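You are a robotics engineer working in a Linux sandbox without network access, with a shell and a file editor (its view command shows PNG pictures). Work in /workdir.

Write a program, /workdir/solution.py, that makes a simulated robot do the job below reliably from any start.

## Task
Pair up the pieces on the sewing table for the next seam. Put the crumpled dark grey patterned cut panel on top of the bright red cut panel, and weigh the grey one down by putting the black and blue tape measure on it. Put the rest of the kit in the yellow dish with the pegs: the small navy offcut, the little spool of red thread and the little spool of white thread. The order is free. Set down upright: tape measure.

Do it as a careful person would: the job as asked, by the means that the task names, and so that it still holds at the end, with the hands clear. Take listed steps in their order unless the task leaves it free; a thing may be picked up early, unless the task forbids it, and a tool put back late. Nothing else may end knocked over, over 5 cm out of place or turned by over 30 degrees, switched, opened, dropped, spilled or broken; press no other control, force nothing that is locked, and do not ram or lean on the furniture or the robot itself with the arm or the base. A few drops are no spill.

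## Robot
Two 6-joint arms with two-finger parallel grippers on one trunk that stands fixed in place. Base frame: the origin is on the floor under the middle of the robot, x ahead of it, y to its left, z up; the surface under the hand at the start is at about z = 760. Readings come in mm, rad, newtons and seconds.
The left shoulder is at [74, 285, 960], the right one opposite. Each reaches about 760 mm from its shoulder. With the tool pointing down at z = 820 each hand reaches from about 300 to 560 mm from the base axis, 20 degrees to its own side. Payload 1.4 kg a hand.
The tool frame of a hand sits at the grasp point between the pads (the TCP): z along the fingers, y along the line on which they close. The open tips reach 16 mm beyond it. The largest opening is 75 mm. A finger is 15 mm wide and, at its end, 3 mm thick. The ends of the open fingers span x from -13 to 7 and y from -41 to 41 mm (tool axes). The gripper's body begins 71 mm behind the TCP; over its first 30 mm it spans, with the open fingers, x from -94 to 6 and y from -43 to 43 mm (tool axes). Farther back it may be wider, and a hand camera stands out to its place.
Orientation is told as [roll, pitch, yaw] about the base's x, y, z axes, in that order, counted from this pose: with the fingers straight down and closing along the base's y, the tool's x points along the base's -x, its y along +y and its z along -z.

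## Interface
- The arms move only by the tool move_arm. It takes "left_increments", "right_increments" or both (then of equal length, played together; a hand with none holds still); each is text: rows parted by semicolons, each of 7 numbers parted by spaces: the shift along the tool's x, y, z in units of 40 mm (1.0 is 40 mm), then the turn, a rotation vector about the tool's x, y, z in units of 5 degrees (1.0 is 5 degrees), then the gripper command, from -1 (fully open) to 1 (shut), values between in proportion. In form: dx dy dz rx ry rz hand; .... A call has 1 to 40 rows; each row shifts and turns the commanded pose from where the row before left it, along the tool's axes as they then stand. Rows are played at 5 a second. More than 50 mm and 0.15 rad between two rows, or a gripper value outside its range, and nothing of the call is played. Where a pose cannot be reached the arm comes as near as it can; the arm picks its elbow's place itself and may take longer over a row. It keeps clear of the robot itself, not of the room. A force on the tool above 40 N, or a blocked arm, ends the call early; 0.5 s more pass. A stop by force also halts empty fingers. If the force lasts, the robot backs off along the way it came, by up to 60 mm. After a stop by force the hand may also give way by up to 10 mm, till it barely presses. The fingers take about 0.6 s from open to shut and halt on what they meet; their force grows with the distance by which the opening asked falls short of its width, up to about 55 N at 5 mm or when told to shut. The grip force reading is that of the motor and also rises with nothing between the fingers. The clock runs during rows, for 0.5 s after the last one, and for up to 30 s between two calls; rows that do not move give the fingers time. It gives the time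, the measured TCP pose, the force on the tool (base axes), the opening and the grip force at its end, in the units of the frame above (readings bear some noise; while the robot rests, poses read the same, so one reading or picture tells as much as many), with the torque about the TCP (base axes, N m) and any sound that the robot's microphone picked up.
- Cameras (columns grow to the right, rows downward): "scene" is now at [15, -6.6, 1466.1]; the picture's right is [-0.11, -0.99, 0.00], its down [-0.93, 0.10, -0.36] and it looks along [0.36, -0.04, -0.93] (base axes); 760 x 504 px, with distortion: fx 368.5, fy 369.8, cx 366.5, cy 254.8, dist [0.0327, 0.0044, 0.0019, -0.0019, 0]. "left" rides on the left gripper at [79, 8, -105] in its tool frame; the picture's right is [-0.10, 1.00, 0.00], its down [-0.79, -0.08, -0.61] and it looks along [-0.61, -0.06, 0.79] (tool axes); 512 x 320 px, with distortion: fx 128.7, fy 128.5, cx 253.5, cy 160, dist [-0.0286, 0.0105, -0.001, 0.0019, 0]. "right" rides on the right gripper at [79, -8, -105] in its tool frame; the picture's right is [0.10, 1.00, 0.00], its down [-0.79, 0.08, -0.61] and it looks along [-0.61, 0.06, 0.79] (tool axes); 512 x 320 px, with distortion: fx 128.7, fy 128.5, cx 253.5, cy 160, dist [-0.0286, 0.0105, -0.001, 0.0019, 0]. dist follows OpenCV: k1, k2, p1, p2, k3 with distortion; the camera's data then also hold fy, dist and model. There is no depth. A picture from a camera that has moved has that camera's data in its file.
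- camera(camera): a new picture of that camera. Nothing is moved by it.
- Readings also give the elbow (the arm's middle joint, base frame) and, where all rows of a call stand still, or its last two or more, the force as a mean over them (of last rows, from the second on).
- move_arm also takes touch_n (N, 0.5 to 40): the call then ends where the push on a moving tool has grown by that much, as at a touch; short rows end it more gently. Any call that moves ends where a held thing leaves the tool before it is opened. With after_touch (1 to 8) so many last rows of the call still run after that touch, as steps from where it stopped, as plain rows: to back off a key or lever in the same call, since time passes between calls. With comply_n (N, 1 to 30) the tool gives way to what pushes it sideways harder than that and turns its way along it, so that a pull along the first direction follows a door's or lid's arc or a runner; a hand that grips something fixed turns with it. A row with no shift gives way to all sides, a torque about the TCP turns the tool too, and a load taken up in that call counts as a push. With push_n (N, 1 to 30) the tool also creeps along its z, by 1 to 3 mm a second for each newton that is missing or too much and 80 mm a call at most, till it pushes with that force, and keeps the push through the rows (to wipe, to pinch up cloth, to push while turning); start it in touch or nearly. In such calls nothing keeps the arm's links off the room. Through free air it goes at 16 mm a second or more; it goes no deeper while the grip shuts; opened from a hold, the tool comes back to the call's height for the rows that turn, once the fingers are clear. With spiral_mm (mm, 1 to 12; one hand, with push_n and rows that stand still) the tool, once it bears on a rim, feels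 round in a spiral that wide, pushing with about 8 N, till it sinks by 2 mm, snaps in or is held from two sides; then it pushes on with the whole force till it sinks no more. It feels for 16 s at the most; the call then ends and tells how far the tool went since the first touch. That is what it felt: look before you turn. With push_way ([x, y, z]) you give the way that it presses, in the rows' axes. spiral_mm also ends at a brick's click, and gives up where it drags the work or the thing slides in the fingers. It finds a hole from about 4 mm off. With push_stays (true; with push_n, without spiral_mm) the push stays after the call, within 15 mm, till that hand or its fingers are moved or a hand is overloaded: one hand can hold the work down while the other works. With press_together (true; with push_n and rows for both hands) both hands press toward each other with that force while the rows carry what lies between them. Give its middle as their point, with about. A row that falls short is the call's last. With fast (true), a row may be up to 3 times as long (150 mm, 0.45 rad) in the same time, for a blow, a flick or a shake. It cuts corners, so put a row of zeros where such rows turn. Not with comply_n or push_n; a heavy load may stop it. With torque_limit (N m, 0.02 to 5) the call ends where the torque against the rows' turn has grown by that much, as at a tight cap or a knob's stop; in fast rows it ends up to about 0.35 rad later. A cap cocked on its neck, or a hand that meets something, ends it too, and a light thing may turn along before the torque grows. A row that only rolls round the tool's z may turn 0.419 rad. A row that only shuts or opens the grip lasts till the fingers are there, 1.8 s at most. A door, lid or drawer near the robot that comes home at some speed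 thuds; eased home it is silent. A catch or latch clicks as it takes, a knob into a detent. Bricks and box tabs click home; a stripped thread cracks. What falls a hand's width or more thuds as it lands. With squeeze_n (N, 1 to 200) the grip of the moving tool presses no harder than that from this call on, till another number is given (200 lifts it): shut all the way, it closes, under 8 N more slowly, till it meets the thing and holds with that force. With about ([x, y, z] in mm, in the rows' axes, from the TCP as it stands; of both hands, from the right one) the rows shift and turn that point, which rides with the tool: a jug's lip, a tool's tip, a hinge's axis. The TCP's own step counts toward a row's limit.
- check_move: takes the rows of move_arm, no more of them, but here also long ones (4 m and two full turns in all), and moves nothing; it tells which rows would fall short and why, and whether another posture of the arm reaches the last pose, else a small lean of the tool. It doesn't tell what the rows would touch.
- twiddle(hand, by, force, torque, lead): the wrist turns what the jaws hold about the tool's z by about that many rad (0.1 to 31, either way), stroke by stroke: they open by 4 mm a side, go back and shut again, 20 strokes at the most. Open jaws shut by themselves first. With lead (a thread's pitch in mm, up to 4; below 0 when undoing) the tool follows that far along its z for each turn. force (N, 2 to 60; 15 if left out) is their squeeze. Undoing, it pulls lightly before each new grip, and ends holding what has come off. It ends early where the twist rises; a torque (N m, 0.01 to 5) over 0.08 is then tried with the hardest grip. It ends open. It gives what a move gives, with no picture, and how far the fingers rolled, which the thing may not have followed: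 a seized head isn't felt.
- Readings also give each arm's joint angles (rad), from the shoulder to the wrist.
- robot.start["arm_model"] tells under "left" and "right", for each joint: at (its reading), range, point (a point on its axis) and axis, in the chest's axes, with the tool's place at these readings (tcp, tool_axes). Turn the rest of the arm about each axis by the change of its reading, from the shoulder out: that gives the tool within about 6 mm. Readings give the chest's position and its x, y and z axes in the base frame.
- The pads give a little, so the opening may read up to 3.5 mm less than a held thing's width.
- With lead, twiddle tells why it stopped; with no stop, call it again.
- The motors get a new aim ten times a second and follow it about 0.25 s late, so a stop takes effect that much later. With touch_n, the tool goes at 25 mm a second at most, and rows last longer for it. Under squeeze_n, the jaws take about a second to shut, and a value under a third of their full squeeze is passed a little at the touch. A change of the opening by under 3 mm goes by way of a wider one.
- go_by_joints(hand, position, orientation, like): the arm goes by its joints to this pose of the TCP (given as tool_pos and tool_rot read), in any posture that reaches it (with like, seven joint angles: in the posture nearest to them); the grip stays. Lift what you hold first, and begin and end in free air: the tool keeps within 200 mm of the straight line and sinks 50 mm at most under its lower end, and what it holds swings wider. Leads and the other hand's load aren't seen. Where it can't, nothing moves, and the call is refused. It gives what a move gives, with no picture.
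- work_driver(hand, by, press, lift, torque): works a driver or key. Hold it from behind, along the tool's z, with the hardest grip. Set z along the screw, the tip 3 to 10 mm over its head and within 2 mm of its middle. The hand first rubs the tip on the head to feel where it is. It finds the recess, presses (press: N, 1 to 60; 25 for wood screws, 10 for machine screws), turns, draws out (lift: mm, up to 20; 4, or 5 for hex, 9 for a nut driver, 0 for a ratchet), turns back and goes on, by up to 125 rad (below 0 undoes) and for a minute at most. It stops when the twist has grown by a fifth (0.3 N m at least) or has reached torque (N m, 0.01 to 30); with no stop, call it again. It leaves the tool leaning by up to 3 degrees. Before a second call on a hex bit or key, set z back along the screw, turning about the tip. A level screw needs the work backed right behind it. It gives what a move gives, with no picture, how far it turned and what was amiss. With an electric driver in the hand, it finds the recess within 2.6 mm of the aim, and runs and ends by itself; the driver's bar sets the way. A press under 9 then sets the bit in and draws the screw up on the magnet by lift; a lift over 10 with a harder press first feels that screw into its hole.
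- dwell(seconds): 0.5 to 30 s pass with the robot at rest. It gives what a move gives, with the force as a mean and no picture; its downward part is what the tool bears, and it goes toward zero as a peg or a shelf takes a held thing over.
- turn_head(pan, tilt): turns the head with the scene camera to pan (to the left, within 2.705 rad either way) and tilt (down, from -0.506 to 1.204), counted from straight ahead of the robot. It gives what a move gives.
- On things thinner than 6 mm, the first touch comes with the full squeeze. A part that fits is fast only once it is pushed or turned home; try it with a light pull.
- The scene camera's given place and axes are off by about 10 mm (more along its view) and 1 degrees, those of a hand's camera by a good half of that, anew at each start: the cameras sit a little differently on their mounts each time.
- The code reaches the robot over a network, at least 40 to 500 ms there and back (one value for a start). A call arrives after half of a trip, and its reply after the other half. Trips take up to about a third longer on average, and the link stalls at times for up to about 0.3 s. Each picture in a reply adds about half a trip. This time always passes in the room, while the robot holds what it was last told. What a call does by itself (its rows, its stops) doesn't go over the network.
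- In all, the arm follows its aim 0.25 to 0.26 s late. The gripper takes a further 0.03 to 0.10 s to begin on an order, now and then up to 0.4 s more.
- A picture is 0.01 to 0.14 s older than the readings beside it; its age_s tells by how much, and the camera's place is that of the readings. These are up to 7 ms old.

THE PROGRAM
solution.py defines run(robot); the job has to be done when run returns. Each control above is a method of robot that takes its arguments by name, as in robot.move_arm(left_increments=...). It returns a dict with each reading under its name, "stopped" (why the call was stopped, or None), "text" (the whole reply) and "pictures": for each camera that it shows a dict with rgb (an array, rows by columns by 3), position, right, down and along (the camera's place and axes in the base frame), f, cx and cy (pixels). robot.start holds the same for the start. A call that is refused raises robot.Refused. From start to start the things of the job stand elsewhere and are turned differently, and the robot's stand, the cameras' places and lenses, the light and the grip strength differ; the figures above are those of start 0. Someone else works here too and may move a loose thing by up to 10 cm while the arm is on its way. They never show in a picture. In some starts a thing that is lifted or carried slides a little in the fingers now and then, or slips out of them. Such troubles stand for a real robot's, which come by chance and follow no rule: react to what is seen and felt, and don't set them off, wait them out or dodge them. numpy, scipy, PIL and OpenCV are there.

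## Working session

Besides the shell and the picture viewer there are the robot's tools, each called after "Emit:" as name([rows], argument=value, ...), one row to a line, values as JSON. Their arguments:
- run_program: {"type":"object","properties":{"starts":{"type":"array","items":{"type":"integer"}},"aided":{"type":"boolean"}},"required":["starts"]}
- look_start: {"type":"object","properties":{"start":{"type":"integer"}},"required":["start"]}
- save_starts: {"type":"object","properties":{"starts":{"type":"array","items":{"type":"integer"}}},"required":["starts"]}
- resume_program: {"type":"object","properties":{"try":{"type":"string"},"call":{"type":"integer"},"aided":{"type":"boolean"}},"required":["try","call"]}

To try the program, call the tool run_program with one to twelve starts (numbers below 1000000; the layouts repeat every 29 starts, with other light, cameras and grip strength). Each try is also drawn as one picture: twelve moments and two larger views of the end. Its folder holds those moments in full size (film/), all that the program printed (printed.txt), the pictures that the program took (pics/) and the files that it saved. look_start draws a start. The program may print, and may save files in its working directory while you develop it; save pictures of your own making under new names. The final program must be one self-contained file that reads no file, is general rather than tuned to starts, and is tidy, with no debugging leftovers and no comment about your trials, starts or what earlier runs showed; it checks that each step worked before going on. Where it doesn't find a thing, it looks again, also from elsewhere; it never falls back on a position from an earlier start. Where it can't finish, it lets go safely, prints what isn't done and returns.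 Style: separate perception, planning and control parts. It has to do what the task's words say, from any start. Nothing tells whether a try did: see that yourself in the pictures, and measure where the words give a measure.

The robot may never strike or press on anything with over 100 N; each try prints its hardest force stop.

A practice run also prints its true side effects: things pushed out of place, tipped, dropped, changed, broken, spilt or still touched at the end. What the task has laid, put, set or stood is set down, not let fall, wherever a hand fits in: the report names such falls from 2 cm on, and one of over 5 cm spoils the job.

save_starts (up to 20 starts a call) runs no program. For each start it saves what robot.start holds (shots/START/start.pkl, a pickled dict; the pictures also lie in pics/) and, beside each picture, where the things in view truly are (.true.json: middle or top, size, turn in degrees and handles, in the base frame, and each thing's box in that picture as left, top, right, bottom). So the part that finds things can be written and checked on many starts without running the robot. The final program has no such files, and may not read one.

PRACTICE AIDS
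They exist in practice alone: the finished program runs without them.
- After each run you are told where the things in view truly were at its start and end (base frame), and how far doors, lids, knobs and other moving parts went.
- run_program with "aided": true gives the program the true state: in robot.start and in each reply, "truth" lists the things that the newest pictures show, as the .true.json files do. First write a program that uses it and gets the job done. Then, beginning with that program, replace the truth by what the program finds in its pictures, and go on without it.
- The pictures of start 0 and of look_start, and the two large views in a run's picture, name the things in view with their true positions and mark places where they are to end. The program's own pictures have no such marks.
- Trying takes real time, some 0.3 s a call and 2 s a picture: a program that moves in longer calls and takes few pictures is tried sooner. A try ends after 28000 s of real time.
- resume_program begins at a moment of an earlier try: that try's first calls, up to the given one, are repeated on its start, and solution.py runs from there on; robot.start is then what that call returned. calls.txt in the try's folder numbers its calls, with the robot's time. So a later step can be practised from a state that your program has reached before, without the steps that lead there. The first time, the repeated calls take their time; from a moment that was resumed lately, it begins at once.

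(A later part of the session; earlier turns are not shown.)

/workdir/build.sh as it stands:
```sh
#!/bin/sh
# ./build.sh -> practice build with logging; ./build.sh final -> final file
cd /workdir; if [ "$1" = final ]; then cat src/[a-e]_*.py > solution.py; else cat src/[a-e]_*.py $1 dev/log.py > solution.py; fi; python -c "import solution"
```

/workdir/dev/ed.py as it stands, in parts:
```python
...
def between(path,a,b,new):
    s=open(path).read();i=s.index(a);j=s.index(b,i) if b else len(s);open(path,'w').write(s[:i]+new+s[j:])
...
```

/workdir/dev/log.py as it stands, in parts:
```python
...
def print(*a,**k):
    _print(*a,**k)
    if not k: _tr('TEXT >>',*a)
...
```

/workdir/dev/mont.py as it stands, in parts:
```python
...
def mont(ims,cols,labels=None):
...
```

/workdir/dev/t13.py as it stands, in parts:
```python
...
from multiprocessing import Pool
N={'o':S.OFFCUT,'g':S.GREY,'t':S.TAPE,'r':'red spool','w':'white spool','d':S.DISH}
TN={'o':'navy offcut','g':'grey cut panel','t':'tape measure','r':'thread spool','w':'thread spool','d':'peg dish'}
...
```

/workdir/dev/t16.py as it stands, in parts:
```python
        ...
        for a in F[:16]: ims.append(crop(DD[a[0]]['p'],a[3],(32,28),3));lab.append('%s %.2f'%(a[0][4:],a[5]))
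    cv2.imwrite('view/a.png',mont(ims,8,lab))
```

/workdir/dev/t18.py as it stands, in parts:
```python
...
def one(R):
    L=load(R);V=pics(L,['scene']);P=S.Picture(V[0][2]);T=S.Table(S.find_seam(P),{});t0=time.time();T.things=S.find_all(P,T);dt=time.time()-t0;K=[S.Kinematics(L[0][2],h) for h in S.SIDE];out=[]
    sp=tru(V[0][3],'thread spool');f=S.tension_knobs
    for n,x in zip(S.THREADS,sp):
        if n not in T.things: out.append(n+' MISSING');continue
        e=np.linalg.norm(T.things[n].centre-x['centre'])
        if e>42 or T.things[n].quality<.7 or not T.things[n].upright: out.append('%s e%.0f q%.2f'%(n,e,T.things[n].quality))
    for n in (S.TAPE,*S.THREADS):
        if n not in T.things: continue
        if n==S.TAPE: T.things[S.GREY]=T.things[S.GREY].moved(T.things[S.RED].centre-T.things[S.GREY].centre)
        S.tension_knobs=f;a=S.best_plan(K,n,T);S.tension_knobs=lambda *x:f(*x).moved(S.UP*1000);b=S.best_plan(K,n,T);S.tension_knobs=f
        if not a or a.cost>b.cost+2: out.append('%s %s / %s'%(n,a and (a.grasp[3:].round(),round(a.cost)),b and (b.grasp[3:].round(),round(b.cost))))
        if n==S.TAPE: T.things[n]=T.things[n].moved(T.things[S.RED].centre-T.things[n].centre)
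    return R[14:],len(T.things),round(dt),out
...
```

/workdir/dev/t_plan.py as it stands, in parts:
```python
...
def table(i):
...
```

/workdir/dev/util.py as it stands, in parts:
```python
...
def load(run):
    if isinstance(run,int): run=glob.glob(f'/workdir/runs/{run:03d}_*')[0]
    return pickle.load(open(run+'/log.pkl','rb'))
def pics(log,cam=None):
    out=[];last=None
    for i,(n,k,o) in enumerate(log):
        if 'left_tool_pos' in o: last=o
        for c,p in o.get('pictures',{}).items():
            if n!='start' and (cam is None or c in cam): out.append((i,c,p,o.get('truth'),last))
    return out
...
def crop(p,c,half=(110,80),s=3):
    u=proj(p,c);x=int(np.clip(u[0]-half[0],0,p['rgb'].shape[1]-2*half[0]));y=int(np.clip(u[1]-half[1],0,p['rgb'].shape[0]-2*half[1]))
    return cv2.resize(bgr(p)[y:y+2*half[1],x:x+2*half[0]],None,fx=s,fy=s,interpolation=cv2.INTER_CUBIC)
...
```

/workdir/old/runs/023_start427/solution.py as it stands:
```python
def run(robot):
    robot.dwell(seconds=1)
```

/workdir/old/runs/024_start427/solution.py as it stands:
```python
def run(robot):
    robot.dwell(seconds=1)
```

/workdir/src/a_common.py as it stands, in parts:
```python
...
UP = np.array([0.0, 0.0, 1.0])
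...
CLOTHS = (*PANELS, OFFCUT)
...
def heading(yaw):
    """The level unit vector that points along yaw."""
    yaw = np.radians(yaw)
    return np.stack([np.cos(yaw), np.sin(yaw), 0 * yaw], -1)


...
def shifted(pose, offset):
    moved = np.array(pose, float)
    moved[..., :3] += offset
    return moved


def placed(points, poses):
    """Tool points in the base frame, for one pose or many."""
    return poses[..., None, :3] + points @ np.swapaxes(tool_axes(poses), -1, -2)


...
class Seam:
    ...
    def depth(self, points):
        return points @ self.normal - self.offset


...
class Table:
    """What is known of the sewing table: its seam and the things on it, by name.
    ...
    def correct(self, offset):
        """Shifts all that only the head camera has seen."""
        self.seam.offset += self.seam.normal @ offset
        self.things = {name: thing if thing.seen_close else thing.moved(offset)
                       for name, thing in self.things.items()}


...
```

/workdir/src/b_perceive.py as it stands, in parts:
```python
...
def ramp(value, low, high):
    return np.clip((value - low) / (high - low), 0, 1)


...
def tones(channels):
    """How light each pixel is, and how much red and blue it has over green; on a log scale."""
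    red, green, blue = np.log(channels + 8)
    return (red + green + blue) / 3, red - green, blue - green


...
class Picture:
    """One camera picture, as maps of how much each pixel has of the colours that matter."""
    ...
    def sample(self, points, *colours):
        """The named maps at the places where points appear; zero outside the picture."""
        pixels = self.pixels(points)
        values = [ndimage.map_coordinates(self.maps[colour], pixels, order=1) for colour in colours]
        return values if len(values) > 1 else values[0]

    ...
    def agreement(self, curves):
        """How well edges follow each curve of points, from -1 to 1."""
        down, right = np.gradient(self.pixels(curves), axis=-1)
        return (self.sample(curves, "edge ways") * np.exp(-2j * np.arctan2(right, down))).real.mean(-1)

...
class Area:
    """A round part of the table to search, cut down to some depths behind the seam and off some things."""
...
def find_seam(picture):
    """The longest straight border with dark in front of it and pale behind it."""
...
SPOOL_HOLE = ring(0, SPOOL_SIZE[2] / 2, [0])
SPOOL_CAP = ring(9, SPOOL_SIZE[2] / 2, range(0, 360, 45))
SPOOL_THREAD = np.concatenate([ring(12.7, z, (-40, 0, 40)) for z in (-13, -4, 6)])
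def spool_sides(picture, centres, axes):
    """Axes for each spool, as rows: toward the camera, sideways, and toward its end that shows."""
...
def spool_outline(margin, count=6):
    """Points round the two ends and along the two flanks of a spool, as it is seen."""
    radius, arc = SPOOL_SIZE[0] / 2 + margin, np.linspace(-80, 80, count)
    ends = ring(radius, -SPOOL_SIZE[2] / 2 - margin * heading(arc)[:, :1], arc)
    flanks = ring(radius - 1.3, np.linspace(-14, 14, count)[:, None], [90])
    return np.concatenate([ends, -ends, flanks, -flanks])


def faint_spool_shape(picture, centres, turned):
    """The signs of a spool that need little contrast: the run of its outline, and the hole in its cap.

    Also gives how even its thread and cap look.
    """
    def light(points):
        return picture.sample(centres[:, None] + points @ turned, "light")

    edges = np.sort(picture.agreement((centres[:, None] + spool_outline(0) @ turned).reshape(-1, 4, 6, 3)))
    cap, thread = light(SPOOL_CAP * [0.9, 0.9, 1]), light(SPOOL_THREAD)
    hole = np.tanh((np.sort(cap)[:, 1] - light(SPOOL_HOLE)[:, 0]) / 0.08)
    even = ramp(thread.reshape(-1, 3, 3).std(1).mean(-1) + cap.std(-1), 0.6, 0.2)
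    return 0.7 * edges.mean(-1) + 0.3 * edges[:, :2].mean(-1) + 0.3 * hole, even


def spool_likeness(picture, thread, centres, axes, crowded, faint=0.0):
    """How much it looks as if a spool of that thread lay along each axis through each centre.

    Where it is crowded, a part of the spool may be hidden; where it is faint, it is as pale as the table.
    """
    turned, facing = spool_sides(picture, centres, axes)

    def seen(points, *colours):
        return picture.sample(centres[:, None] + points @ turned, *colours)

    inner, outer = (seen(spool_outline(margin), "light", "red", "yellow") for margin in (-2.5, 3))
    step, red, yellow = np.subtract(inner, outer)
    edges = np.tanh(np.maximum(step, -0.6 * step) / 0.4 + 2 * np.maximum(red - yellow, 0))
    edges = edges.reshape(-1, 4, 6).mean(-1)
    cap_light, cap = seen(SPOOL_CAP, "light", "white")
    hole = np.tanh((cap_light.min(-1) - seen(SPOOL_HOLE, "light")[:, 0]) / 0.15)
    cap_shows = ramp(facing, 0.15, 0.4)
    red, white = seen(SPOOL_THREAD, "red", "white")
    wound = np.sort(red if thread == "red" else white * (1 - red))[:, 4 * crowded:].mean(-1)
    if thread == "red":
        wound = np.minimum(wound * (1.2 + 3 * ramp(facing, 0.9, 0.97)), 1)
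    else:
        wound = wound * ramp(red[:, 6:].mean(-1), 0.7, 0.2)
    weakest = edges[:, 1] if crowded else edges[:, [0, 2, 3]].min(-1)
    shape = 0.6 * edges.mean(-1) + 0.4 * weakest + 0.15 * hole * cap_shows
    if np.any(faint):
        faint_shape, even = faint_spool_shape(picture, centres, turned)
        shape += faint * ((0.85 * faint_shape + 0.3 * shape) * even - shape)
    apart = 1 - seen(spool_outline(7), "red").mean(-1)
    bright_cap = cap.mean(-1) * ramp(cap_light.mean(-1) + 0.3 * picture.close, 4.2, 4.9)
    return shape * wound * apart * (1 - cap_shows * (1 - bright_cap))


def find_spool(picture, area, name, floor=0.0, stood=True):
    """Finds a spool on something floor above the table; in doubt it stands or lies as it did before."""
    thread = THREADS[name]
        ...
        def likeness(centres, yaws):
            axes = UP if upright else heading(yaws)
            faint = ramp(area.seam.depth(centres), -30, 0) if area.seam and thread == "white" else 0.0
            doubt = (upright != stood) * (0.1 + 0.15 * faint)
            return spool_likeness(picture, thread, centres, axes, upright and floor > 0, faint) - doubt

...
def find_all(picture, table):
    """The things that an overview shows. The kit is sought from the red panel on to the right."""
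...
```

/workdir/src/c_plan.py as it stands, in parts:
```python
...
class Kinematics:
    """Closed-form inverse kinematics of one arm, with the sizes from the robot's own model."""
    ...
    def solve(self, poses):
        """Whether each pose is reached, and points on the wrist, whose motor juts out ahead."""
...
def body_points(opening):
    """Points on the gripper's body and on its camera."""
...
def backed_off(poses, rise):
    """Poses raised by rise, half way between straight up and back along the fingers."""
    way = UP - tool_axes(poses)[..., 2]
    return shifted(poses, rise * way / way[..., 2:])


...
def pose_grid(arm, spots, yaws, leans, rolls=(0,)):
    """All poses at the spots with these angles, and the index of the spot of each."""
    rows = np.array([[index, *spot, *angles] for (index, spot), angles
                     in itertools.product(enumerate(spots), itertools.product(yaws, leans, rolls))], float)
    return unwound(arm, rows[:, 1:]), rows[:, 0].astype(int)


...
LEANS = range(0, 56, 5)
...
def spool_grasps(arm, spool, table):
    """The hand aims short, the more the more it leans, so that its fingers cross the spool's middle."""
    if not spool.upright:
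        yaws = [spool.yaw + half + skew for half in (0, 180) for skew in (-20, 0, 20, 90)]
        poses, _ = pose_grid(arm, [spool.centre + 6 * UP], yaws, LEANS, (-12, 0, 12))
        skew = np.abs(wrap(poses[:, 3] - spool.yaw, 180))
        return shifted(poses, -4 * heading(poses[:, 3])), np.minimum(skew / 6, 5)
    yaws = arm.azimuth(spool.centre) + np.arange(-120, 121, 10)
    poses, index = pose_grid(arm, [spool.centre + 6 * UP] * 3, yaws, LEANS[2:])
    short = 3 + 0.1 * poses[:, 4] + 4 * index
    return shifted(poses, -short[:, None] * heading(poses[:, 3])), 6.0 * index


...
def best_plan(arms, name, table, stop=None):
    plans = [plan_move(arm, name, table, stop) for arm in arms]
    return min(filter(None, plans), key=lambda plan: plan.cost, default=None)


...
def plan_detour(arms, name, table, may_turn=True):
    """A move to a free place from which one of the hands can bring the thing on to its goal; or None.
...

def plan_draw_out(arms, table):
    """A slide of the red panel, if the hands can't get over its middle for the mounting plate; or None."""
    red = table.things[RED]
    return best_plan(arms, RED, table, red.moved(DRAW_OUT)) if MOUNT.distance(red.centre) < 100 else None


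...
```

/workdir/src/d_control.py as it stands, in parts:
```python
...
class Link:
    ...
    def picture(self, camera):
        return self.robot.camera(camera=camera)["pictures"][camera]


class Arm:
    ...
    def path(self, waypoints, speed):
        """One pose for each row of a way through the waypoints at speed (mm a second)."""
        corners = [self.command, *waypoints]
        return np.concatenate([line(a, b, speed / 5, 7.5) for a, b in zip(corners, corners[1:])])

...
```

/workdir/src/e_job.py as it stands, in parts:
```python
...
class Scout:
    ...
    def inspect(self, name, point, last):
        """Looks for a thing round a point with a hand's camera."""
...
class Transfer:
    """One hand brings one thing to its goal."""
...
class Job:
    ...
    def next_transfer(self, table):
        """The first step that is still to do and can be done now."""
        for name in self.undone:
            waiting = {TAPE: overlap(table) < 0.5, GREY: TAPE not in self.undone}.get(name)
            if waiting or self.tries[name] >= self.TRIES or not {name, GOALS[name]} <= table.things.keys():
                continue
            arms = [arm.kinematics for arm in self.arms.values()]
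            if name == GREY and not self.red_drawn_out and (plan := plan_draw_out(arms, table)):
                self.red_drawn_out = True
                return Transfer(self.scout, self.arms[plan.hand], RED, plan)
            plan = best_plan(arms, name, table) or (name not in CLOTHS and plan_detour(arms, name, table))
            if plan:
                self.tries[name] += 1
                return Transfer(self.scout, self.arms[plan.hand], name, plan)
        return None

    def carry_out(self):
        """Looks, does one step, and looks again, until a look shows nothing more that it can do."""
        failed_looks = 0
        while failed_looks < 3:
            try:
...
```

```bash
cd /workdir && for r in 017_start142 021_start302 026_start479 026_start514; do grep SURVEY runs/$r/trace.txt | head -1 | tr ';' '\n' | grep -E 'spool|dish'; done; grep -E 'STEP' runs/026_start514/trace.txt | tail -4; cat > /tmp/a.py <<'E'
from dev.t2 import *
ims=[];lab=[]
for r in ('017_start142','021_start302','026_start479','026_start514'):
    i,c,p,t,o=pics(load('runs/'+r),['scene'])[0];x=tru(t,'thread spool')[0]['centre'];P=S.Picture(p);seam=S.find_seam(P)
    f=S.find_spool(P,S.Area(np.array(x),50,seam),'red spool');print(r,f.quality,[y['centre'] for y in tru(t,'thread spool')])
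    ims+=[crop(p,f.centre,(24,20),8),crop(dict(p,rgb=np.repeat((255*P.maps['red']).astype(np.uint8)[...,None],3,2)),f.centre,(24,20),8)];lab+=[r[-3:]]*2
cv2.imwrite('view/a.png',mont(ims,4,lab))
E
OMP_NUM_THREADS=1 python -c "exec(open('/tmp/a.py').read())"
```

```text
 dish [ 334.  -300.3  772.5] y90 q0.81
 red spool [ 487.8 -240.1  781.5] y0 q0.50
 white spool [ 398.9 -461.4  781.5] y0 q1.11
 dish [ 281.9 -341.7  772.5] y91 q0.71
 red spool [ 315.2 -201.3  781.5] y0 q0.57
 white spool [ 433.7 -411.3  781.5] y0 q0.84
 dish [ 276.2 -338.4  772.5] y91 q0.68
 red spool [ 311.3 -204.6  781.5] y0 q0.64
 white spool [ 418.9 -425.6  781.5] y0 q1.06
 dish [543.  -53.5 772.5] y134 q0.60
 red spool [636.3  43.6 781.5] y0 q0.82
 white spool [730.5 -99.8 781.5] y0 q1.01
155 STEP white spool Plan r [ 703. -109.  788.   27.   50.    0.] [537. -57. 802. -16.  50.   0.] c22 
161 STEP white spool Plan r [ 703. -108.  788.   27.   50.    0.] [534. -61. 802. -16.  50.   0.] c24 
167 STEP white spool Plan r [ 703. -109.  788.   27.   50.    0.] [535. -59. 802. -14.  50.   0.] c24 
173 STEP white spool Plan r [ 703. -108.  788.   27.   50.    0.] [535. -59. 802. -14.  50.   0.] c24 
017_start142 0.461253645066269 [[493.0, -261.0, 781.0], [401.0, -492.0, 781.0]]
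021_start302 0.5450898247547691 [[316.0, -210.0, 781.0], [437.0, -424.0, 781.0]]
026_start479 0.6839717845386772 [[317.0, -195.0, 781.0], [425.0, -417.0, 781.0]]
026_start514 0.8224837207815063 [[613.0, 43.0, 781.0], [711.0, -98.0, 781.0]]
```

View /workdir/view/a.png

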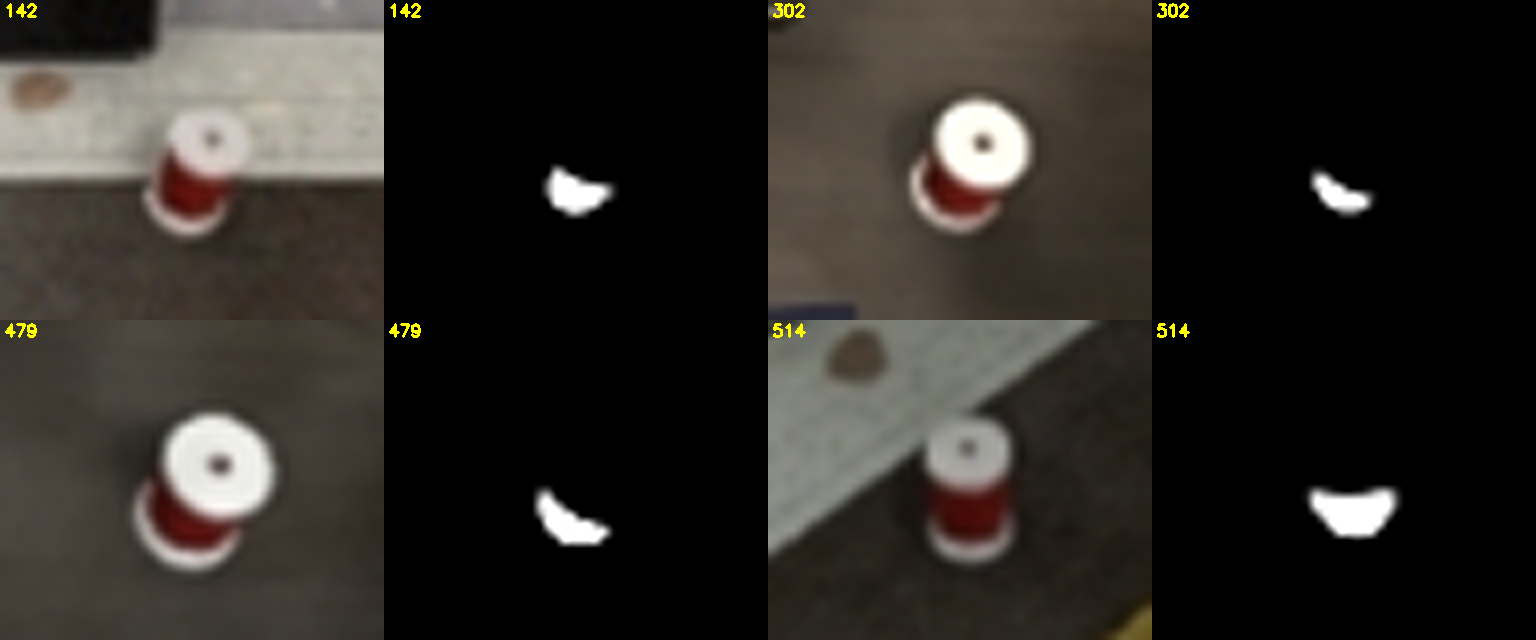

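```bash
cd /workdir && cat > /tmp/e.py <<'E'
import sys;sys.path.insert(0,'/workdir')
from dev.ed import *
between(B,'def faint_spool_shape','def spool_likeness','''def faint_spool_shape(picture, centres, turned):
    """The signs of a spool that need little contrast: the run of its outline, and the hole in its cap."""
    outline, cap, hole = (centres[:, None] + part @ turned for part in (spool_outline(0), SPOOL_CAP, SPOOL_HOLE))
    edges = np.sort(picture.agreement(outline.reshape(-1, 4, 6, 3)))
    darker = np.sort(picture.sample(0.9 * cap + 0.1 * hole, "light") - picture.sample(hole, "light"))[:, 1]
    return 0.7 * edges.mean(-1) + 0.3 * edges[:, :2].mean(-1) + 0.3 * np.tanh(darker / 0.08)


''')
sub(B,'where it is faint, it is as pale as the table.','where it is faint, the table is as pale as it.')
between(B,'    red, white = seen(SPOOL_THREAD','    apart = 1 - seen','''    weakest = edges[:, 1] if crowded else edges[:, [0, 2, 3]].min(-1)
    shape = 0.6 * edges.mean(-1) + 0.4 * weakest + 0.15 * hole * cap_shows
    if np.any(faint):
        shape += faint * (0.85 * faint_spool_shape(picture, centres, turned) - 0.7 * shape)
    red, white, light = seen(SPOOL_THREAD, "red", "white", "light")
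    wound = np.sort(red if thread == "red" else white * (1 - red))[:, 4 * crowded:].mean(-1)
    if thread == "red":
        wound = np.minimum(wound * (1.2 + 3 * ramp(facing, 0.83, 0.97)), 1)
    else:
        uneven = ramp(light.reshape(-1, 3, 3).std(1).mean(-1) + cap_light.std(-1), 0.22, 0.62)
        wound = wound * ramp(red[:, 6:].mean(-1), 0.7, 0.2) * (1 - faint * uneven)
''')
sub(B,' if area.seam and thread == "white" else 0.0',' if area.seam else 0.0')
E
python /tmp/e.py; OMP_NUM_THREADS=1 python -c "exec(open('/tmp/a.py').read())"; cat > /tmp/b.py <<'E'
from dev.t2 import *
L=load('runs/026_start514');V=pics(L,['scene']);P=S.Picture(V[0][2]);T=S.Table(S.find_seam(P),{});T.things=S.find_all(P,T);K=[S.Kinematics(L[0][2],h) for h in S.SIDE]
T.correct(np.array([-18,1,0]));T.things.pop(S.TAPE);T.things['red spool'].centre=np.array([510,-37,796.])
for x in (711,716,721,726,731,736):
    T.things['white spool'].centre=np.array([x,-98,781.]);p=S.best_plan(K,'white spool',T);print(x,p and (p.grasp,p.cost), p or S.plan_detour(K,'white spool',T))
E
OMP_NUM_THREADS=1 python -c "exec(open('/tmp/b.py').read())"; grep -h 'SIGHT white' runs/*_start{21,137,311,427,456,485}/trace.txt 2>/dev/null| cut -c1-60 | tail -14
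```

```text
017_start142 0.475593211694252 [[493.0, -261.0, 781.0], [401.0, -492.0, 781.0]]
021_start302 1.0396892130374908 [[316.0, -210.0, 781.0], [437.0, -424.0, 781.0]]
026_start479 1.0700304955244064 [[317.0, -195.0, 781.0], [425.0, -417.0, 781.0]]
026_start514 0.8224837207815063 [[613.0, 43.0, 781.0], [711.0, -98.0, 781.0]]
711 (array([ 703.9, -101.7,  787. ,   27.2,   50. ,    0. ]), np.float64(25.128214317849036)) Plan(hand='right', grasp=array([ 703.9, -101.7,  787. ,   27.2,   50. ,    0. ]), release=array([530.6, -84.7, 801.5,  88.6,  50. ,   0. ]), seat=array([ 8.,  0., -6.]), cost=np.float64(25.128214317849036), stop=None)
716 (array([ 708.9, -101.6,  787. ,   27.1,   50. ,    0. ]), np.float64(25.128200457528003)) Plan(hand='right', grasp=array([ 708.9, -101.6,  787. ,   27.1,   50. ,    0. ]), release=array([530.6, -84.7, 801.5,  88.6,  50. ,   0. ]), seat=array([ 8., -0., -6.]), cost=np.float64(25.128200457528003), stop=None)
721 (array([ 710.3, -103.4,  787. ,   27. ,   50. ,    0. ]), np.float64(31.0563968664708)) Plan(hand='right', grasp=array([ 710.3, -103.4,  787. ,   27. ,   50. ,    0. ]), release=array([530.5, -88.7, 801.5,  88.6,  50. ,   0. ]), seat=array([12., -0., -6.]), cost=np.float64(31.0563968664708), stop=None)
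726 (array([ 711.7, -105.2,  787. ,   26.9,   50. ,    0. ]), np.float64(36.80985918740636)) Plan(hand='right', grasp=array([ 711.7, -105.2,  787. ,   26.9,   50. ,    0. ]), release=array([526.3, -92.1, 801.5,  73.6,  50. ,   0. ]), seat=array([16., -0., -6.]), cost=np.float64(36.80985918740636), stop=None)
731 None None
736 None None
100 SIGHT white spool [713.2 -93.7 784.2] y0 q0.94
102 SIGHT white spool [686.    1.6 785.1] y145 q0.57 LYING
93 SIGHT white spool [702.2 -97.3 794.1] y0 q0.95
95 SIGHT white spool [712.9 -90.4 782.7] y0 q0.95
97 SIGHT white spool [711.8 -91.9 784.3] y0 q0.86
106 SIGHT white spool [712.8 -90.9 783.5] y0 q0.98
108 SIGHT white spool [708.8 -92.6 784.9] y0 q0.87
113 SIGHT white spool [700.9 -98.1 794.8] y0 q0.97
115 SIGHT white spool [711.8 -91.1 782.7] y0 q0.95
117 SIGHT white spool [710.1 -93.  786. ] y0 q0.84
110 SIGHT white spool [713.  -91.6 781.5] y0 q0.99
112 SIGHT white spool [713.5 -92.2 782. ] y0 q0.90
113 SIGHT white spool [705.6 -96.6 791.1] y0 q1.01
115 SIGHT white spool [713.2 -92.1 783.3] y0 q0.85
```

```bash
cd /workdir && cat > /tmp/b.py <<'E'
from dev.t2 import *
from dev.S import *
out=[]
for R in sorted(glob.glob('runs/017*')+glob.glob('runs/02[1256]_*')):
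    i,c,p,t,o=pics(load(R),['scene'])[0];x=tru(t,'thread spool')[0]['centre'];P=S.Picture(p);seam=S.find_seam(P)
    f=S.find_spool(P,S.Area(np.array(x),50,seam),'red spool');tu,fa=spool_sides(P,f.centre,UP);at=lambda q:f.centre+q@tu
    l,w,c=tones(P.channels);P.maps['w']=w;P.maps['c']=c
    out.append((round(f.quality,2),R[14:],int(seam.depth(f.centre)),'cap',np.round([100*v.mean() for v in P.sample(at(SPOOL_CAP),'light','white','w','c')]),'red',(10*P.sample(at(SPOOL_THREAD),'red')).round(),100*faint_spool_shape(P,f.centre[None],tu[None]),100*fa))
for o in sorted(out,key=lambda o:o[0])[:6]: print(*o)
E
OMP_NUM_THREADS=1 python -c "exec(open('/tmp/b.py').read())"
```

```text
0.48 142 -11 cap [546. 100.   2.  -3.] red [ 0.  1.  0.  6. 10.  6.  7. 10.  8.] [62.5] 80.13876540995383
0.64 127 -7 cap [546. 100.   2.  -4.] red [ 2.  4.  2.  9. 10. 10.  8. 10.  9.] [65.] 79.46274393467016
0.72 136 -17 cap [547. 100.   2.  -4.] red [ 3.  2.  1. 10. 10. 10. 10. 10.  9.] [71.6] 73.97216563138504
0.72 423 -100 cap [544. 100.   1.  -3.] red [ 0.  0.  0.  6. 10.  6.  9. 10.  7.] [84.2] 83.62573618622521
0.73 481 -101 cap [550. 100.   2.  -3.] red [ 0.  1.  1.  6. 10.  9.  8. 10.  8.] [81.2] 82.95330865947189
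0.75 144 -28 cap [546. 100.   2.  -4.] red [ 0.  0.  0. 10. 10.  6. 10. 10.  9.] [74.] 82.65542721301212
```

```bash
cd /workdir && cat > /tmp/e.py <<'E'
import sys;sys.path.insert(0,'/workdir')
from dev.ed import *
sub(B,'(1.2 + 3 * ramp(facing, 0.83, 0.97))','(1.45 + 2.8 * ramp(facing, 0.85, 0.97))')
sub(E,'''            plan = best_plan(arms, name, table) or (name not in CLOTHS and plan_detour(arms, name, table))
            if plan:
                self.tries[name] += 1
                return Transfer(self.scout, self.arms[plan.hand], name, plan)
        return None
''','''            self.tries[name] += 1
            plan, thing = plan_transfer(arms, name, table), table.things[name]
            if not plan and name not in CLOTHS and self.scout.inspect(name, thing.centre, thing):
                plan = plan_transfer(arms, name, table)
            if plan:
                return Transfer(self.scout, self.arms[plan.hand], name, plan)
        return None
''')
sub(E,'"""The first step that is still to do and can be done now."""','"""The first step that is still to do and can be done now, if need be after a closer look."""')
sub(C,'''def plan_draw_out(''','''def plan_transfer(arms, name, table):
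    """Straight to the thing's goal if a hand can do that, else to a stop on the way; or None."""
    return best_plan(arms, name, table) or (None if name in CLOTHS else plan_detour(arms, name, table))


def plan_draw_out(''')
E
python /tmp/e.py; ./build.sh; awk 'length>112{print FILENAME": "FNR}' src/*.py; (OMP_NUM_THREADS=1 timeout 3000 python -m dev.t3 '02[26]*' > /tmp/t3.txt 2>&1 &)
```

```text
src/b_perceive.py: 358
```

Emit:
run_program(starts=[479,514,46], aided=true)

```text
start 479: the program ran to its end; ended at 234 s after 117 calls; force stops 0; side effects: none; picture: runs/031_start479/film.png
truly, at the start (base frame, mm): grey cut panel middle [532.0, 231.0, 769.0], its own corners [[455.0, 282.0, 760.0], [450.0, 180.0, 760.0], [603.0, 184.0, 760.0], [615.0, 265.0, 761.0]], 59% lying open; red cut panel middle [282.0, 130.0, 770.0], its own corners [[197.0, 183.0, 760.0], [213.0, 7.0, 760.0], [373.0, 79.0, 761.0], [366.0, 212.0, 760.0]], 55% lying open; tape measure middle [419.0, -131.0, 793.0], turned -105.0 degrees; navy offcut middle [240.0, -93.0, 762.0], its own corners [[202.0, -64.0, 760.0], [208.0, -123.0, 762.0], [277.0, -123.0, 760.0], [271.0, -65.0, 767.0]], 100% lying open; peg dish middle [285.0, -331.0, 772.0], turned -90.0 degrees; thread spool middle [317.0, -195.0, 781.0], turned -66.0 degrees; thread spool middle [425.0, -417.0, 781.0], turned -132.0 degrees; clothes peg middle [311.0, -331.0, 769.0], turned -90.0 degrees; clothes peg middle [285.0, -331.0, 769.0], turned -90.0 degrees; clothes peg middle [259.0, -331.0, 769.0], turned -90.0 degrees; left needle tension knob middle [558.0, -353.0, 1031.0], turned to 90.0 degrees (shut 0.0, open 180.0); middle needle tension knob middle [558.0, -375.0, 979.0], turned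 to 90.0 degrees (shut 0.0, open 180.0); phone middle [555.0, -174.0, 818.0], turned 90.0 degrees; right needle tension knob middle [564.0, -395.0, 936.0], turned to 90.0 degrees (shut 0.0, open 180.0); spreader tension knob middle [563.0, -408.0, 889.0], turned to 90.0 degrees (shut 0.0, open 180.0); looper cover door middle [576.0, -296.0, 812.0], turned to -0.0 degrees (shut 0.0, open 80.0)
truly, at the end (base frame, mm): grey cut panel middle [282.0, 141.0, 772.0], its own corners [[296.0, 221.0, 787.0], [217.0, 165.0, 772.0], [262.0, 91.0, 771.0], [331.0, 84.0, 785.0]], 39% lying open; red cut panel middle [283.0, 133.0, 768.0], its own corners [[197.0, 182.0, 760.0], [201.0, 24.0, 760.0], [376.0, 57.0, 760.0], [366.0, 211.0, 760.0]], 56% lying open; tape measure middle [290.0, 142.0, 797.0], turned -118.0 degrees; navy offcut middle [285.0, -347.0, 775.0], its own corners [[315.0, -312.0, 776.0], [257.0, -313.0, 774.0], [255.0, -382.0, 770.0], [313.0, -380.0, 777.0]], 100% lying open; peg dish middle [285.0, -331.0, 772.0], turned -90.0 degrees; thread spool middle [272.0, -312.0, 796.0], turned -26.0 degrees; thread spool middle [304.0, -345.0, 796.0], turned -178.0 degrees; clothes peg middle [259.0, -331.0, 769.0], turned -90.0 degrees; motor switch middle [155.0, -632.0, 670.0], turned to -0.0 degrees (shut 0.0, open 44.0); clothes peg middle [285.0, -331.0, 769.0], turned -90.0 degrees; lamp switch middle [155.0, -688.0, 680.0], turned to 44.0 degrees (shut 0.0, open 44.0); clothes peg middle [312.0, -331.0, 769.0], turned -90.0 degrees
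truly, parts that move: left needle tension knob turns from 0 (shut) to 180 (open) degrees: 90 at the start, 90 to 90 on the way, 90 at the end; middle needle tension knob turns from 0 (shut) to 180 (open) degrees: 90 at the start, 90 to 90 on the way, 90 at the end; right needle tension knob turns from 0 (shut) to 180 (open) degrees: 90 at the start, 90 to 90 on the way, 90 at the end; spreader tension knob turns from 0 (shut) to 180 (open) degrees: 90 at the start, 90 to 90 on the way, 90 at the end; looper cover door turns from 0 (shut) to 80 (open) degrees: -0 at the start, -0 to -0 on the way, -0 at the end; looper tension knob turns from 0 (shut) to 180 (open) degrees: 90 at the start, 90 to 90 on the way, 90 at the end; lamp switch turns from 0 (shut) to 44 (open) degrees: 44 at the start, 44 to 44 on the way, 44 at the end; motor switch turns from 0 (shut) to 44 (open) degrees: -0 at the start, -0 to -0 on the way, -0 at the end
real 685

start 514: the program ran to its end; ended at 304 s after 129 calls; force stops 0; side effects: none; picture: runs/031_start514/film.png
truly, at the start (base frame, mm): grey cut panel middle [283.0, 539.0, 769.0], its own corners [[193.0, 521.0, 760.0], [262.0, 446.0, 760.0], [367.0, 556.0, 760.0], [318.0, 622.0, 761.0]], 59% lying open; red cut panel middle [179.0, 291.0, 770.0], its own corners [[81.0, 268.0, 760.0], [216.0, 155.0, 760.0], [279.0, 320.0, 761.0], [179.0, 409.0, 760.0]], 55% lying open; tape measure middle [435.0, 100.0, 793.0], turned -33.0 degrees; navy offcut middle [307.0, 104.0, 762.0], its own corners [[259.0, 98.0, 760.0], [305.0, 61.0, 762.0], [354.0, 109.0, 760.0], [308.0, 145.0, 767.0]], 100% lying open; peg dish middle [525.0, -52.0, 772.0], turned -45.0 degrees; thread spool middle [613.0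, 43.0, 781.0], turned -171.0 degrees; clothes peg middle [507.0, -70.0, 769.0], turned -45.0 degrees; clothes peg middle [525.0, -52.0, 769.0], turned -45.0 degrees; foot pressure knob middle [602.0, 391.0, 1074.0], turned to 90.0 degrees (shut 0.0, open 180.0); needle bar middle [594.0, 379.0, 883.0], slid to 0.0 (shut 0.0, open 18.0); clothes peg middle [544.0, -33.0, 769.0], turned -45.0 degrees; phone middle [586.0, 270.0, 818.0], turned 135.0 degrees; pair of shorts middle [427.0, 478.0, 773.0], its own corners (two of the hem, then the upper outer ends) [[222.0, 433.0, 762.0], [410.0, 262.0, 763.0], [592.0, 553.0, 792.0], [486.0, 661.0, 778.0]], the middle of its top edge [538.0, 603.0, 768.0], 67% lying open; presser foot middle [600.0, 386.0, 853.0], slid to -0.0 (shut 0.0, open 8.0); oil filler lid middle [686.0, 284.0, 1058.0], turned to -0.0 degrees (shut 0.0, open 110.0); small printed cut panel middle [409.0, 561.0, 768.0], its own corners [[321.0, 550.0, 791.0], [386.0, 466.0, 760.0], [489.0, 580.0, 761.0], [403.0, 667.0, 773.0]], 60% lying open
truly, at the end (base frame, mm): grey cut panel middle [258.0, 281.0, 770.0], its own corners [[284.0, 340.0, 777.0], [245.0, 330.0, 762.0], [237.0, 210.0, 762.0], [284.0, 248.0, 761.0]], 35% lying open; red cut panel middle [205.0, 291.0, 765.0], its own corners [[91.0, 260.0, 760.0], [256.0, 162.0, 760.0], [320.0, 313.0, 761.0], [173.0, 413.0, 762.0]], 66% lying open; tape measure middle [252.0, 272.0, 797.0], turned -74.0 degrees; navy offcut middle [522.0, -50.0, 775.0], its own corners [[476.0, -62.0, 774.0], [526.0, -93.0, 778.0], [568.0, -38.0, 774.0], [518.0, -6.0, 776.0]], 100% lying open; peg dish middle [525.0, -52.0, 772.0], turned -45.0 degrees; thread spool middle [504.0, -46.0, 796.0], turned 170.0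 degrees; thread spool middle [727.0, -23.0, 781.0], turned -155.0 degrees; phone connector middle [214.0, 569.0, 763.0], turned -45.0 degrees; charging cable middle [324.0, 678.0, 799.0]; mottled offcut middle [242.0, 754.0, 772.0], its own corners [[173.0, 731.0, 760.0], [220.0, 681.0, 766.0], [305.0, 766.0, 795.0], [238.0, 836.0, 762.0]], 54% lying open; small printed cut panel middle [407.0, 561.0, 767.0], its own corners [[301.0, 555.0, 763.0], [386.0, 466.0, 760.0], [489.0, 580.0, 761.0], [405.0, 668.0, 773.0]], 64% lying open; pair of shorts middle [427.0, 478.0, 773.0], its own corners (two of the hem, then the upper outer ends) [[221.0, 433.0, 762.0], [410.0, 262.0, 763.0], [592.0, 553.0, 792.0], [486.0, 662.0, 778.0]], the middle of its top edge [538.0, 603.0, 768.0], 68% lying open; phone charger middle [424.0, 738.0, 818.0], turned -17.0 degrees; extension socket block middle [424.0, 738.0, 774.0], turned -17.0 degrees
truly, parts that move: foot pressure knob turns from 0 (shut) to 180 (open) degrees: 90 at the start, 90 to 90 on the way, 90 at the end; needle bar slides from 0 (shut) to 18 (open) mm: 0 at the start, 0 to 0 on the way, 0 at the end; presser foot slides from 0 (shut) to 8 (open) mm: -0 at the start, -0 to -0 on the way, -0 at the end; oil filler lid turns from 0 (shut) to 110 (open) degrees: -0 at the start, -0 to -0 on the way, -0 at the end; looper tension knob turns from 0 (shut) to 180 (open) degrees: 90 at the start, 90 to 90 on the way, 90 at the end; spreader tension knob turns from 0 (shut) to 180 (open) degrees: 90 at the start, 90 to 90 on the way, 90 at the end; looper cover door turns from 0 (shut) to 80 (open) degrees: -0 at the start, -0 to -0 on the way, -0 at the end; right needle tension knob turns from 0 (shut) to 180 (open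) degrees: 90 at the start, 90 to 90 on the way, 90 at the end
Looking again: the navy offcut does not show from the right hand
Looking again: the right arm has no safe way to move the white spool
Not done: the white spool is not in the dish.
real 773

start 46: the program ran to its end; ended at 310 s after 140 calls; force stops 0; side effects: none; picture: runs/031_start46/film.png
truly, at the start (base frame, mm): grey cut panel middle [318.0, 504.0, 769.0], its own corners [[228.0, 486.0, 760.0], [297.0, 411.0, 760.0], [402.0, 521.0, 760.0], [353.0, 587.0, 761.0]], 59% lying open; red cut panel middle [214.0, 256.0, 770.0], its own corners [[116.0, 233.0, 760.0], [251.0, 120.0, 760.0], [314.0, 284.0, 761.0], [215.0, 374.0, 760.0]], 55% lying open; tape measure middle [514.0, 165.0, 793.0], turned -76.0 degrees; navy offcut middle [342.0, 69.0, 762.0], its own corners [[294.0, 63.0, 760.0], [340.0, 25.0, 762.0], [389.0, 74.0, 760.0], [343.0, 110.0, 767.0]], 100% lying open; peg dish middle [538.0, -64.0, 772.0], turned -45.0 degrees; thread spool middle [483.0, 87.0, 781.0], turned 113.0 degrees; thread spool middle [627.0, -157.0, 781.0], turned 102.0 degrees; clothes peg middle [520.0, -83.0, 769.0], turned -45.0 degrees; clothes peg middle [538.0, -64.0, 769.0], turned -45.0 degrees; foot pressure knob middle [637.0, 356.0, 1074.0], turned to 90.0 degrees (shut 0.0, open 180.0); pair of shorts middle [462.0, 443.0, 773.0], its own corners (two of the hem, then the upper outer ends) [[257.0, 398.0, 762.0], [445.0, 227.0, 763.0], [627.0, 518.0, 792.0], [522.0, 626.0, 778.0]], the middle of its top edge [573.0, 568.0, 768.0], 67% lying open; clothes peg middle [557.0, -46.0, 769.0], turned -45.0 degrees; phone middle [621.0, 235.0, 818.0], turned 135.0 degrees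; presser foot middle [635.0, 351.0, 853.0], slid to -0.0 (shut 0.0, open 8.0); phone connector middle [249.0, 533.0, 763.0], turned -45.0 degrees; small printed cut panel middle [444.0, 525.0, 768.0], its own corners [[356.0, 514.0, 791.0], [421.0, 431.0, 760.0], [524.0, 544.0, 761.0], [438.0, 632.0, 773.0]], 60% lying open
truly, at the end (base frame, mm): grey cut panel middle [265.0, 224.0, 772.0], its own corners [[286.0, 284.0, 783.0], [220.0, 274.0, 771.0], [243.0, 171.0, 767.0], [293.0, 156.0, 770.0]], 38% lying open; red cut panel middle [241.0, 258.0, 766.0], its own corners [[120.0, 234.0, 761.0], [312.0, 131.0, 761.0], [326.0, 305.0, 760.0], [227.0, 371.0, 760.0]], 61% lying open; tape measure middle [264.0, 210.0, 797.0], turned -75.0 degrees; navy offcut middle [536.0, -64.0, 775.0], its own corners [[490.0, -75.0, 773.0], [539.0, -108.0, 774.0], [582.0, -53.0, 778.0], [533.0, -20.0, 776.0]], 100% lying open; peg dish middle [538.0, -64.0, 772.0], turned -45.0 degrees; thread spool middle [540.0, -42.0, 796.0], turned 102.0 degrees; thread spool middle [544.0, -97.0, 796.0], turned 144.0 degrees; phone connector middle [249.0, 533.0, 763.0], turned -44.0 degrees; mottled offcut middle [277.0, 719.0, 772.0], its own corners [[208.0, 696.0, 760.0], [255.0, 645.0, 766.0], [340.0, 731.0, 795.0], [273.0, 800.0, 762.0]], 54% lying open; charging cable middle [362.0, 641.0, 796.0]; small printed cut panel middle [443.0, 526.0, 767.0], its own corners [[336.0, 519.0, 763.0], [421.0, 431.0, 760.0], [524.0, 544.0, 761.0], [440.0, 633.0, 774.0]], 64% lying open; pair of shorts middle [462.0, 443.0, 773.0], its own corners (two of the hem, then the upper outer ends) [[256.0, 397.0, 762.0], [445.0, 227.0, 763.0], [627.0, 518.0, 792.0], [521.0, 626.0, 778.0]], the middle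 of its top edge [573.0, 568.0, 768.0], 68% lying open; phone charger middle [459.0, 703.0, 818.0], turned -17.0 degrees; extension socket block middle [459.0, 703.0, 774.0], turned -17.0 degrees
truly, parts that move: foot pressure knob turns from 0 (shut) to 180 (open) degrees: 90 at the start, 90 to 90 on the way, 90 at the end; presser foot slides from 0 (shut) to 8 (open) mm: -0 at the start, -0 to -0 on the way, -0 at the end; looper tension knob turns from 0 (shut) to 180 (open) degrees: 90 at the start, 90 to 90 on the way, 90 at the end; looper cover door turns from 0 (shut) to 80 (open) degrees: -0 at the start, -0 to -0 on the way, -0 at the end; spreader tension knob turns from 0 (shut) to 180 (open) degrees: 90 at the start, 90 to 90 on the way, 90 at the end; needle bar slides from 0 (shut) to 18 (open) mm: 0 at the start, 0 to 0 on the way, 0 at the end; middle needle tension knob turns from 0 (shut) to 180 (open) degrees: 90 at the start, 90 to 90 on the way, 90 at the end; motor switch turns from 0 (shut) to 44 (open) degrees: -0 at the start, -0 to -0 on the way, -0 at the end
real 812
```

```bash
cd /workdir && python -m dev.rep '031_start514' 'STEP|TEXT|SIGHT|SURVEY' 108 130 | cut -c1-330; python -m dev.rep '031_start479' 'STEP|TEXT|SIGHT' 95 130 | cut -c1-130; cat > /tmp/b.py <<'E'
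from dev.t2 import *
from dev.S import *
L=load('runs/031_start514');K=Kinematics(L[0][2],'right');print(K.base,K.shoulder,K.upper,K.fore,K.neck,K.wrist,K.straight_elbow);print(np.degrees(K.limits).T)
for p in ([711,-98,781],[727,-23,781],[707,-30,781]): print(np.linalg.norm((p-K.base)[:2]))
R=np.arange(600,900,2.)
for lb in (.36,.2,.05):
  K.LEAST_BEND=lb
  for z in (787,797):
    out=[]
    for lean in (45,50,55,60,65,70):
        P=np.array([[*(K.base+r*heading(22.))[:2],z,22,lean,0] for r in R]);ok=K.solve(P)[0];ok2=ok&K.solve(backed_off(P,80))[0]
        out.append('%d: %d/%d cam%d'%(lean,R[ok].max(),R[ok2].max(),placed(body_points(60),P[0])[:,2].min()-760))
    print(lb,z,out)
E
OMP_NUM_THREADS=1 python -c "exec(open('/tmp/b.py').read())"; cat /tmp/t3.txt
```

```text
== runs/031_start514
118 TRUE redS [504, -46, 796] tilt 0 yaw 170.0
118 SURVEY [-20 -6 0 ] dish [522 -56 772] y136 q0.60; tape measure [253 273 792] y280 q0.54; red spool [501 -49 795] y0 q1.11; white spool [ 709 -106 781] y0 q1.01; navy offcut [527 -52 763 ] y49 q1.00 65x49; red panel [250 277 777 ] y90 q1.00 234x96; grey panel [252 282 788 ] y84 q1.00 155x76
118 STEP white spool Plan r [ 702 -110 788 27 50 0] [538 -60 802 -14 50 0] c21
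120 SIGHT white spool [714 -92 782] y0 q0.96
122 SIGHT white spool [726 -30 784] y0 q0.81
124 TEXT >> Looking again: the right arm has no safe way to move the white spool
126 TRUE whiteS [727, -23, 781] tilt 0 yaw -155.0
126 SURVEY [-18 0 0 ] dish [525 -47 772] y134 q0.60; tape measure [255 280 792] y280 q0.54; red spool [503 -42 795] y0 q1.11; white spool [731 -24 781] y0 q0.89; navy offcut [530 -43 763 ] y49 q1.00 65x49; red panel [252 284 777 ] y90 q1.00 234x96; grey panel [255 289 788 ] y84 q1.00 155x76
129 TEXT >> Not done: the white spool is not in the dish.
129 TEXT >> real 773
== runs/031_start479
95 TRUE redS [274, -313, 796] tilt 2 yaw -30.0
95 STEP white spool Plan r [ 420 -410 788 -17 20 0] [ 293 -345 802 -59 20 0] c5
97 SIGHT white spool [ 429 -416 782] y0 q1.10
99 SIGHT white spool [ 426 -419 783] y0 q1.06
106 SIGHT dish [ 287 -324 775] y89 q0.79
117 TRUE navy o [285, -347, 775] tilt 0 yaw None; whiteS [304, -345, 796] tilt 4 yaw -178.0
117 TEXT >> real 685
[  60.  -300.1  960.1] 19.948182874637986 263.9807189928839 252.22602958457722 74.04288297728024 [ -44.8   -0.  -166.1] 0.24072358978205122
[[-148.  -88.    2.  -88.    2. -118.]
 [ 173.  118.  175.   88.  178.  118.]]
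681.6490372618449
722.2696241709186
701.1155468252006
0.36 787 ['45: 664/664 cam25', '50: 682/682 cam13', '55: 698/698 cam0', '60: 712/712 cam-11', '65: 724/724 cam-23', '70: 734/734 cam-34']
0.36 797 ['45: 664/664 cam35', '50: 682/682 cam23', '55: 698/698 cam10', '60: 712/712 cam-1', '65: 726/726 cam-13', '70: 736/736 cam-24']
0.2 787 ['45: 670/670 cam25', '50: 688/688 cam13', '55: 704/704 cam0', '60: 718/718 cam-11', '65: 730/730 cam-23', '70: 740/740 cam-34']
0.2 797 ['45: 670/670 cam35', '50: 688/688 cam23', '55: 704/704 cam10', '60: 718/718 cam-1', '65: 730/730 cam-13', '70: 742/742 cam-24']
0.05 787 ['45: 672/672 cam25', '50: 690/690 cam13', '55: 706/706 cam0', '60: 720/720 cam-11', '65: 732/732 cam-23', '70: 742/742 cam-34']
0.05 797 ['45: 672/672 cam35', '50: 690/690 cam23', '55: 706/706 cam10', '60: 720/720 cam-1', '65: 734/734 cam-13', '70: 744/744 cam-24']
022_start291 n=6 9s: 123 no white s
022_start296 n=6 9s: 96 navy of [  0. -19.] q1.00 U; 121 navy of [ -3. -22.] q1.00 U
022_start409 n=6 8s: 
022_start411 n=6 8s: 75 no grey pa; 96 no grey pa; 119 no grey pa
022_start413 n=6 9s: 74 no grey pa; 97 no grey pa; 119 no grey pa
022_start415 n=7 11s: 
022_start419 n=6 11s: 72 no grey pa; 97 no grey pa; 120 no grey pa
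022_start422 n=6 9s: 
022_start423 n=6 11s: 6 red pan [ 41. -21.] q1.00 U; 28 red pan [ 41. -21.] q1.00 U; 47 red pan [ 62. -24.] q1.00 U; 73 no grey pa; 73 red pan [ 59. -26.] q1.00 U; 94 no grey pa; 94 red pan [ 59. -26.] q1.00 U; 116 no grey pa; 116 red pan [ 59. -26.] q1.00 U; 116 no white s
022_start425 n=6 9s: 
022_start427 n=6 11s: 6 red pan [ 64. -16.] q1.00 U; 27 red pan [ 64. -16.] q1.00 U; 27 navy of [19.  5.] q1.00 U; 45 no red pan; 45 navy of [19.  5.] q1.00 U; 71 no red pan; 71 navy of [19.  5.] q1.00 U; 91 no red pan; 116 grey pa [ 9. 40.] q1.00 U; 116 no red pan
022_start428 n=6 10s: 
026_start427 n=7 10s: 6 red pan [ 65. -15.] q1.00 U; 27 red pan [ 65. -15.] q1.00 U; 44 red pan [ 57. -17.] q1.00 U; 62 red pan [ 51. -36.] q1.00 U; 88 red pan [ 41. -41.] q1.00 U; 111 red pan [ 41. -41.] q1.00 U; 139 red pan [ 42. -41.] q1.00 U
026_start475 n=6 8s: 
026_start479 n=6 7s: 
026_start481 n=7 9s: 
026_start482 n=6 7s: 
026_start484 n=6 8s: 
026_start485 n=7 10s: 6 red pan [ 49. -21.] q1.00 U; 26 red pan [ 49. -21.] q1.00 U; 26 navy of [21.  7.] q1.00 U; 43 red pan [ 39. -17.] q1.00 U; 61 red pan [ 40. -15.] q1.00 U; 87 no grey pa; 87 red pan [ 52. -13.] q1.00 U; 87 navy of [20.  5.] q1.00 U; 111 no grey pa; 111 red pan [ 49. -10.] q1.00 U; 136 no grey pa; 136 red pan [ 52. -13.] q1.00 U
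026_start514 n=20 6s: 6 red pan [46. -4.] q1.00 U; 12 red pan [47. -7.] q1.00 U; 18 red pan [46. -5.] q1.00 U; 24 red pan [46. -4.] q1.00 U; 30 red pan [46. -8.] q1.00 U; 36 red pan [46. -7.] q1.00 U; 42 red pan [42. -7.] q1.00 U; 48 red pan [46. -7.] q1.00 U; 54 red pan [46. -8.] q1.00 U
```

```bash
cd /workdir && cat > /tmp/e.py <<'E'
import sys;sys.path.insert(0,'/workdir')
from dev.ed import *
sub(B,'''    outline, cap, hole = (centres[:, None] + part @ turned for part in (spool_outline(0), SPOOL_CAP, SPOOL_HOLE))
    edges = np.sort(picture.agreement(outline.reshape(-1, 4, 6, 3)))
''','''    rim, cap, hole = (centres[:, None] + part @ turned for part in (spool_outline(0), SPOOL_CAP, SPOOL_HOLE))
    edges = np.sort(picture.agreement(rim.reshape(-1, 4, 6, 3)))
''')
sub(C,'''    poses, index = pose_grid(arm, [spool.centre + 6 * UP] * 3, yaws, LEANS[2:])
    short = 3 + 0.1 * poses[:, 4] + 4 * index
    return shifted(poses, -short[:, None] * heading(poses[:, 3])), 6.0 * index
''','''    rises, shorter, costs = np.array([(6, 0, 0), (6, 4, 6), (16, 0, 10), (16, 4, 14), (6, 8, 18), (16, 8, 24)]).T
    poses, index = pose_grid(arm, spool.centre + rises[:, None] * UP, yaws, LEANS[2:])
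    short = 3 + 0.1 * poses[:, 4] + shorter[index]
    return shifted(poses, -short[:, None] * heading(poses[:, 3])), costs[index]
''')
sub(C,'''    rises, shorter, costs = np.array([(6, 0, 0), (6, 4, 6), (16, 0, 10), (16, 4, 14), (6, 8, 18), (16, 8, 24)]).T
''','''    rises, shorter = np.array(list(itertools.product((6, 16), (0, 4, 8)))).T
''')
sub(C,'costs[index]\n','(1.2 * (rises - 6) + shorter**2 / 3)[index]\n')
sub(C,'''    """The hand aims short, the more the more it leans, so that its fingers cross the spool's middle."""''',
'''    """The hand aims short, the more the more it leans, so that its fingers cross the spool's middle.

    At the end of its reach it makes do with the spool's upper part, or with its very fingertips.
    """''')
E
python /tmp/e.py; ./build.sh; awk 'length>112{print FILENAME": "FNR}' src/*.py; sed -n 117,121p runs/026_start479/calls.txt | cut -c1-100; tail -n 2 runs/030_start6{04,07,10,16}/calls.txt | cut -c1-100
```

```text
117 207.4 s move_arm
118 211.2 s move_arm
119 211.4 s camera
==> runs/030_start604/calls.txt <==
82 112.4 s move_arm
83 112.5 s camera

==> runs/030_start607/calls.txt <==
85 114.6 s move_arm
86 114.7 s camera

==> runs/030_start610/calls.txt <==
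80 107.0 s move_arm
81 107.0 s camera

==> runs/030_start616/calls.txt <==
85 145.7 s move_arm
86 146.0 s camera
```

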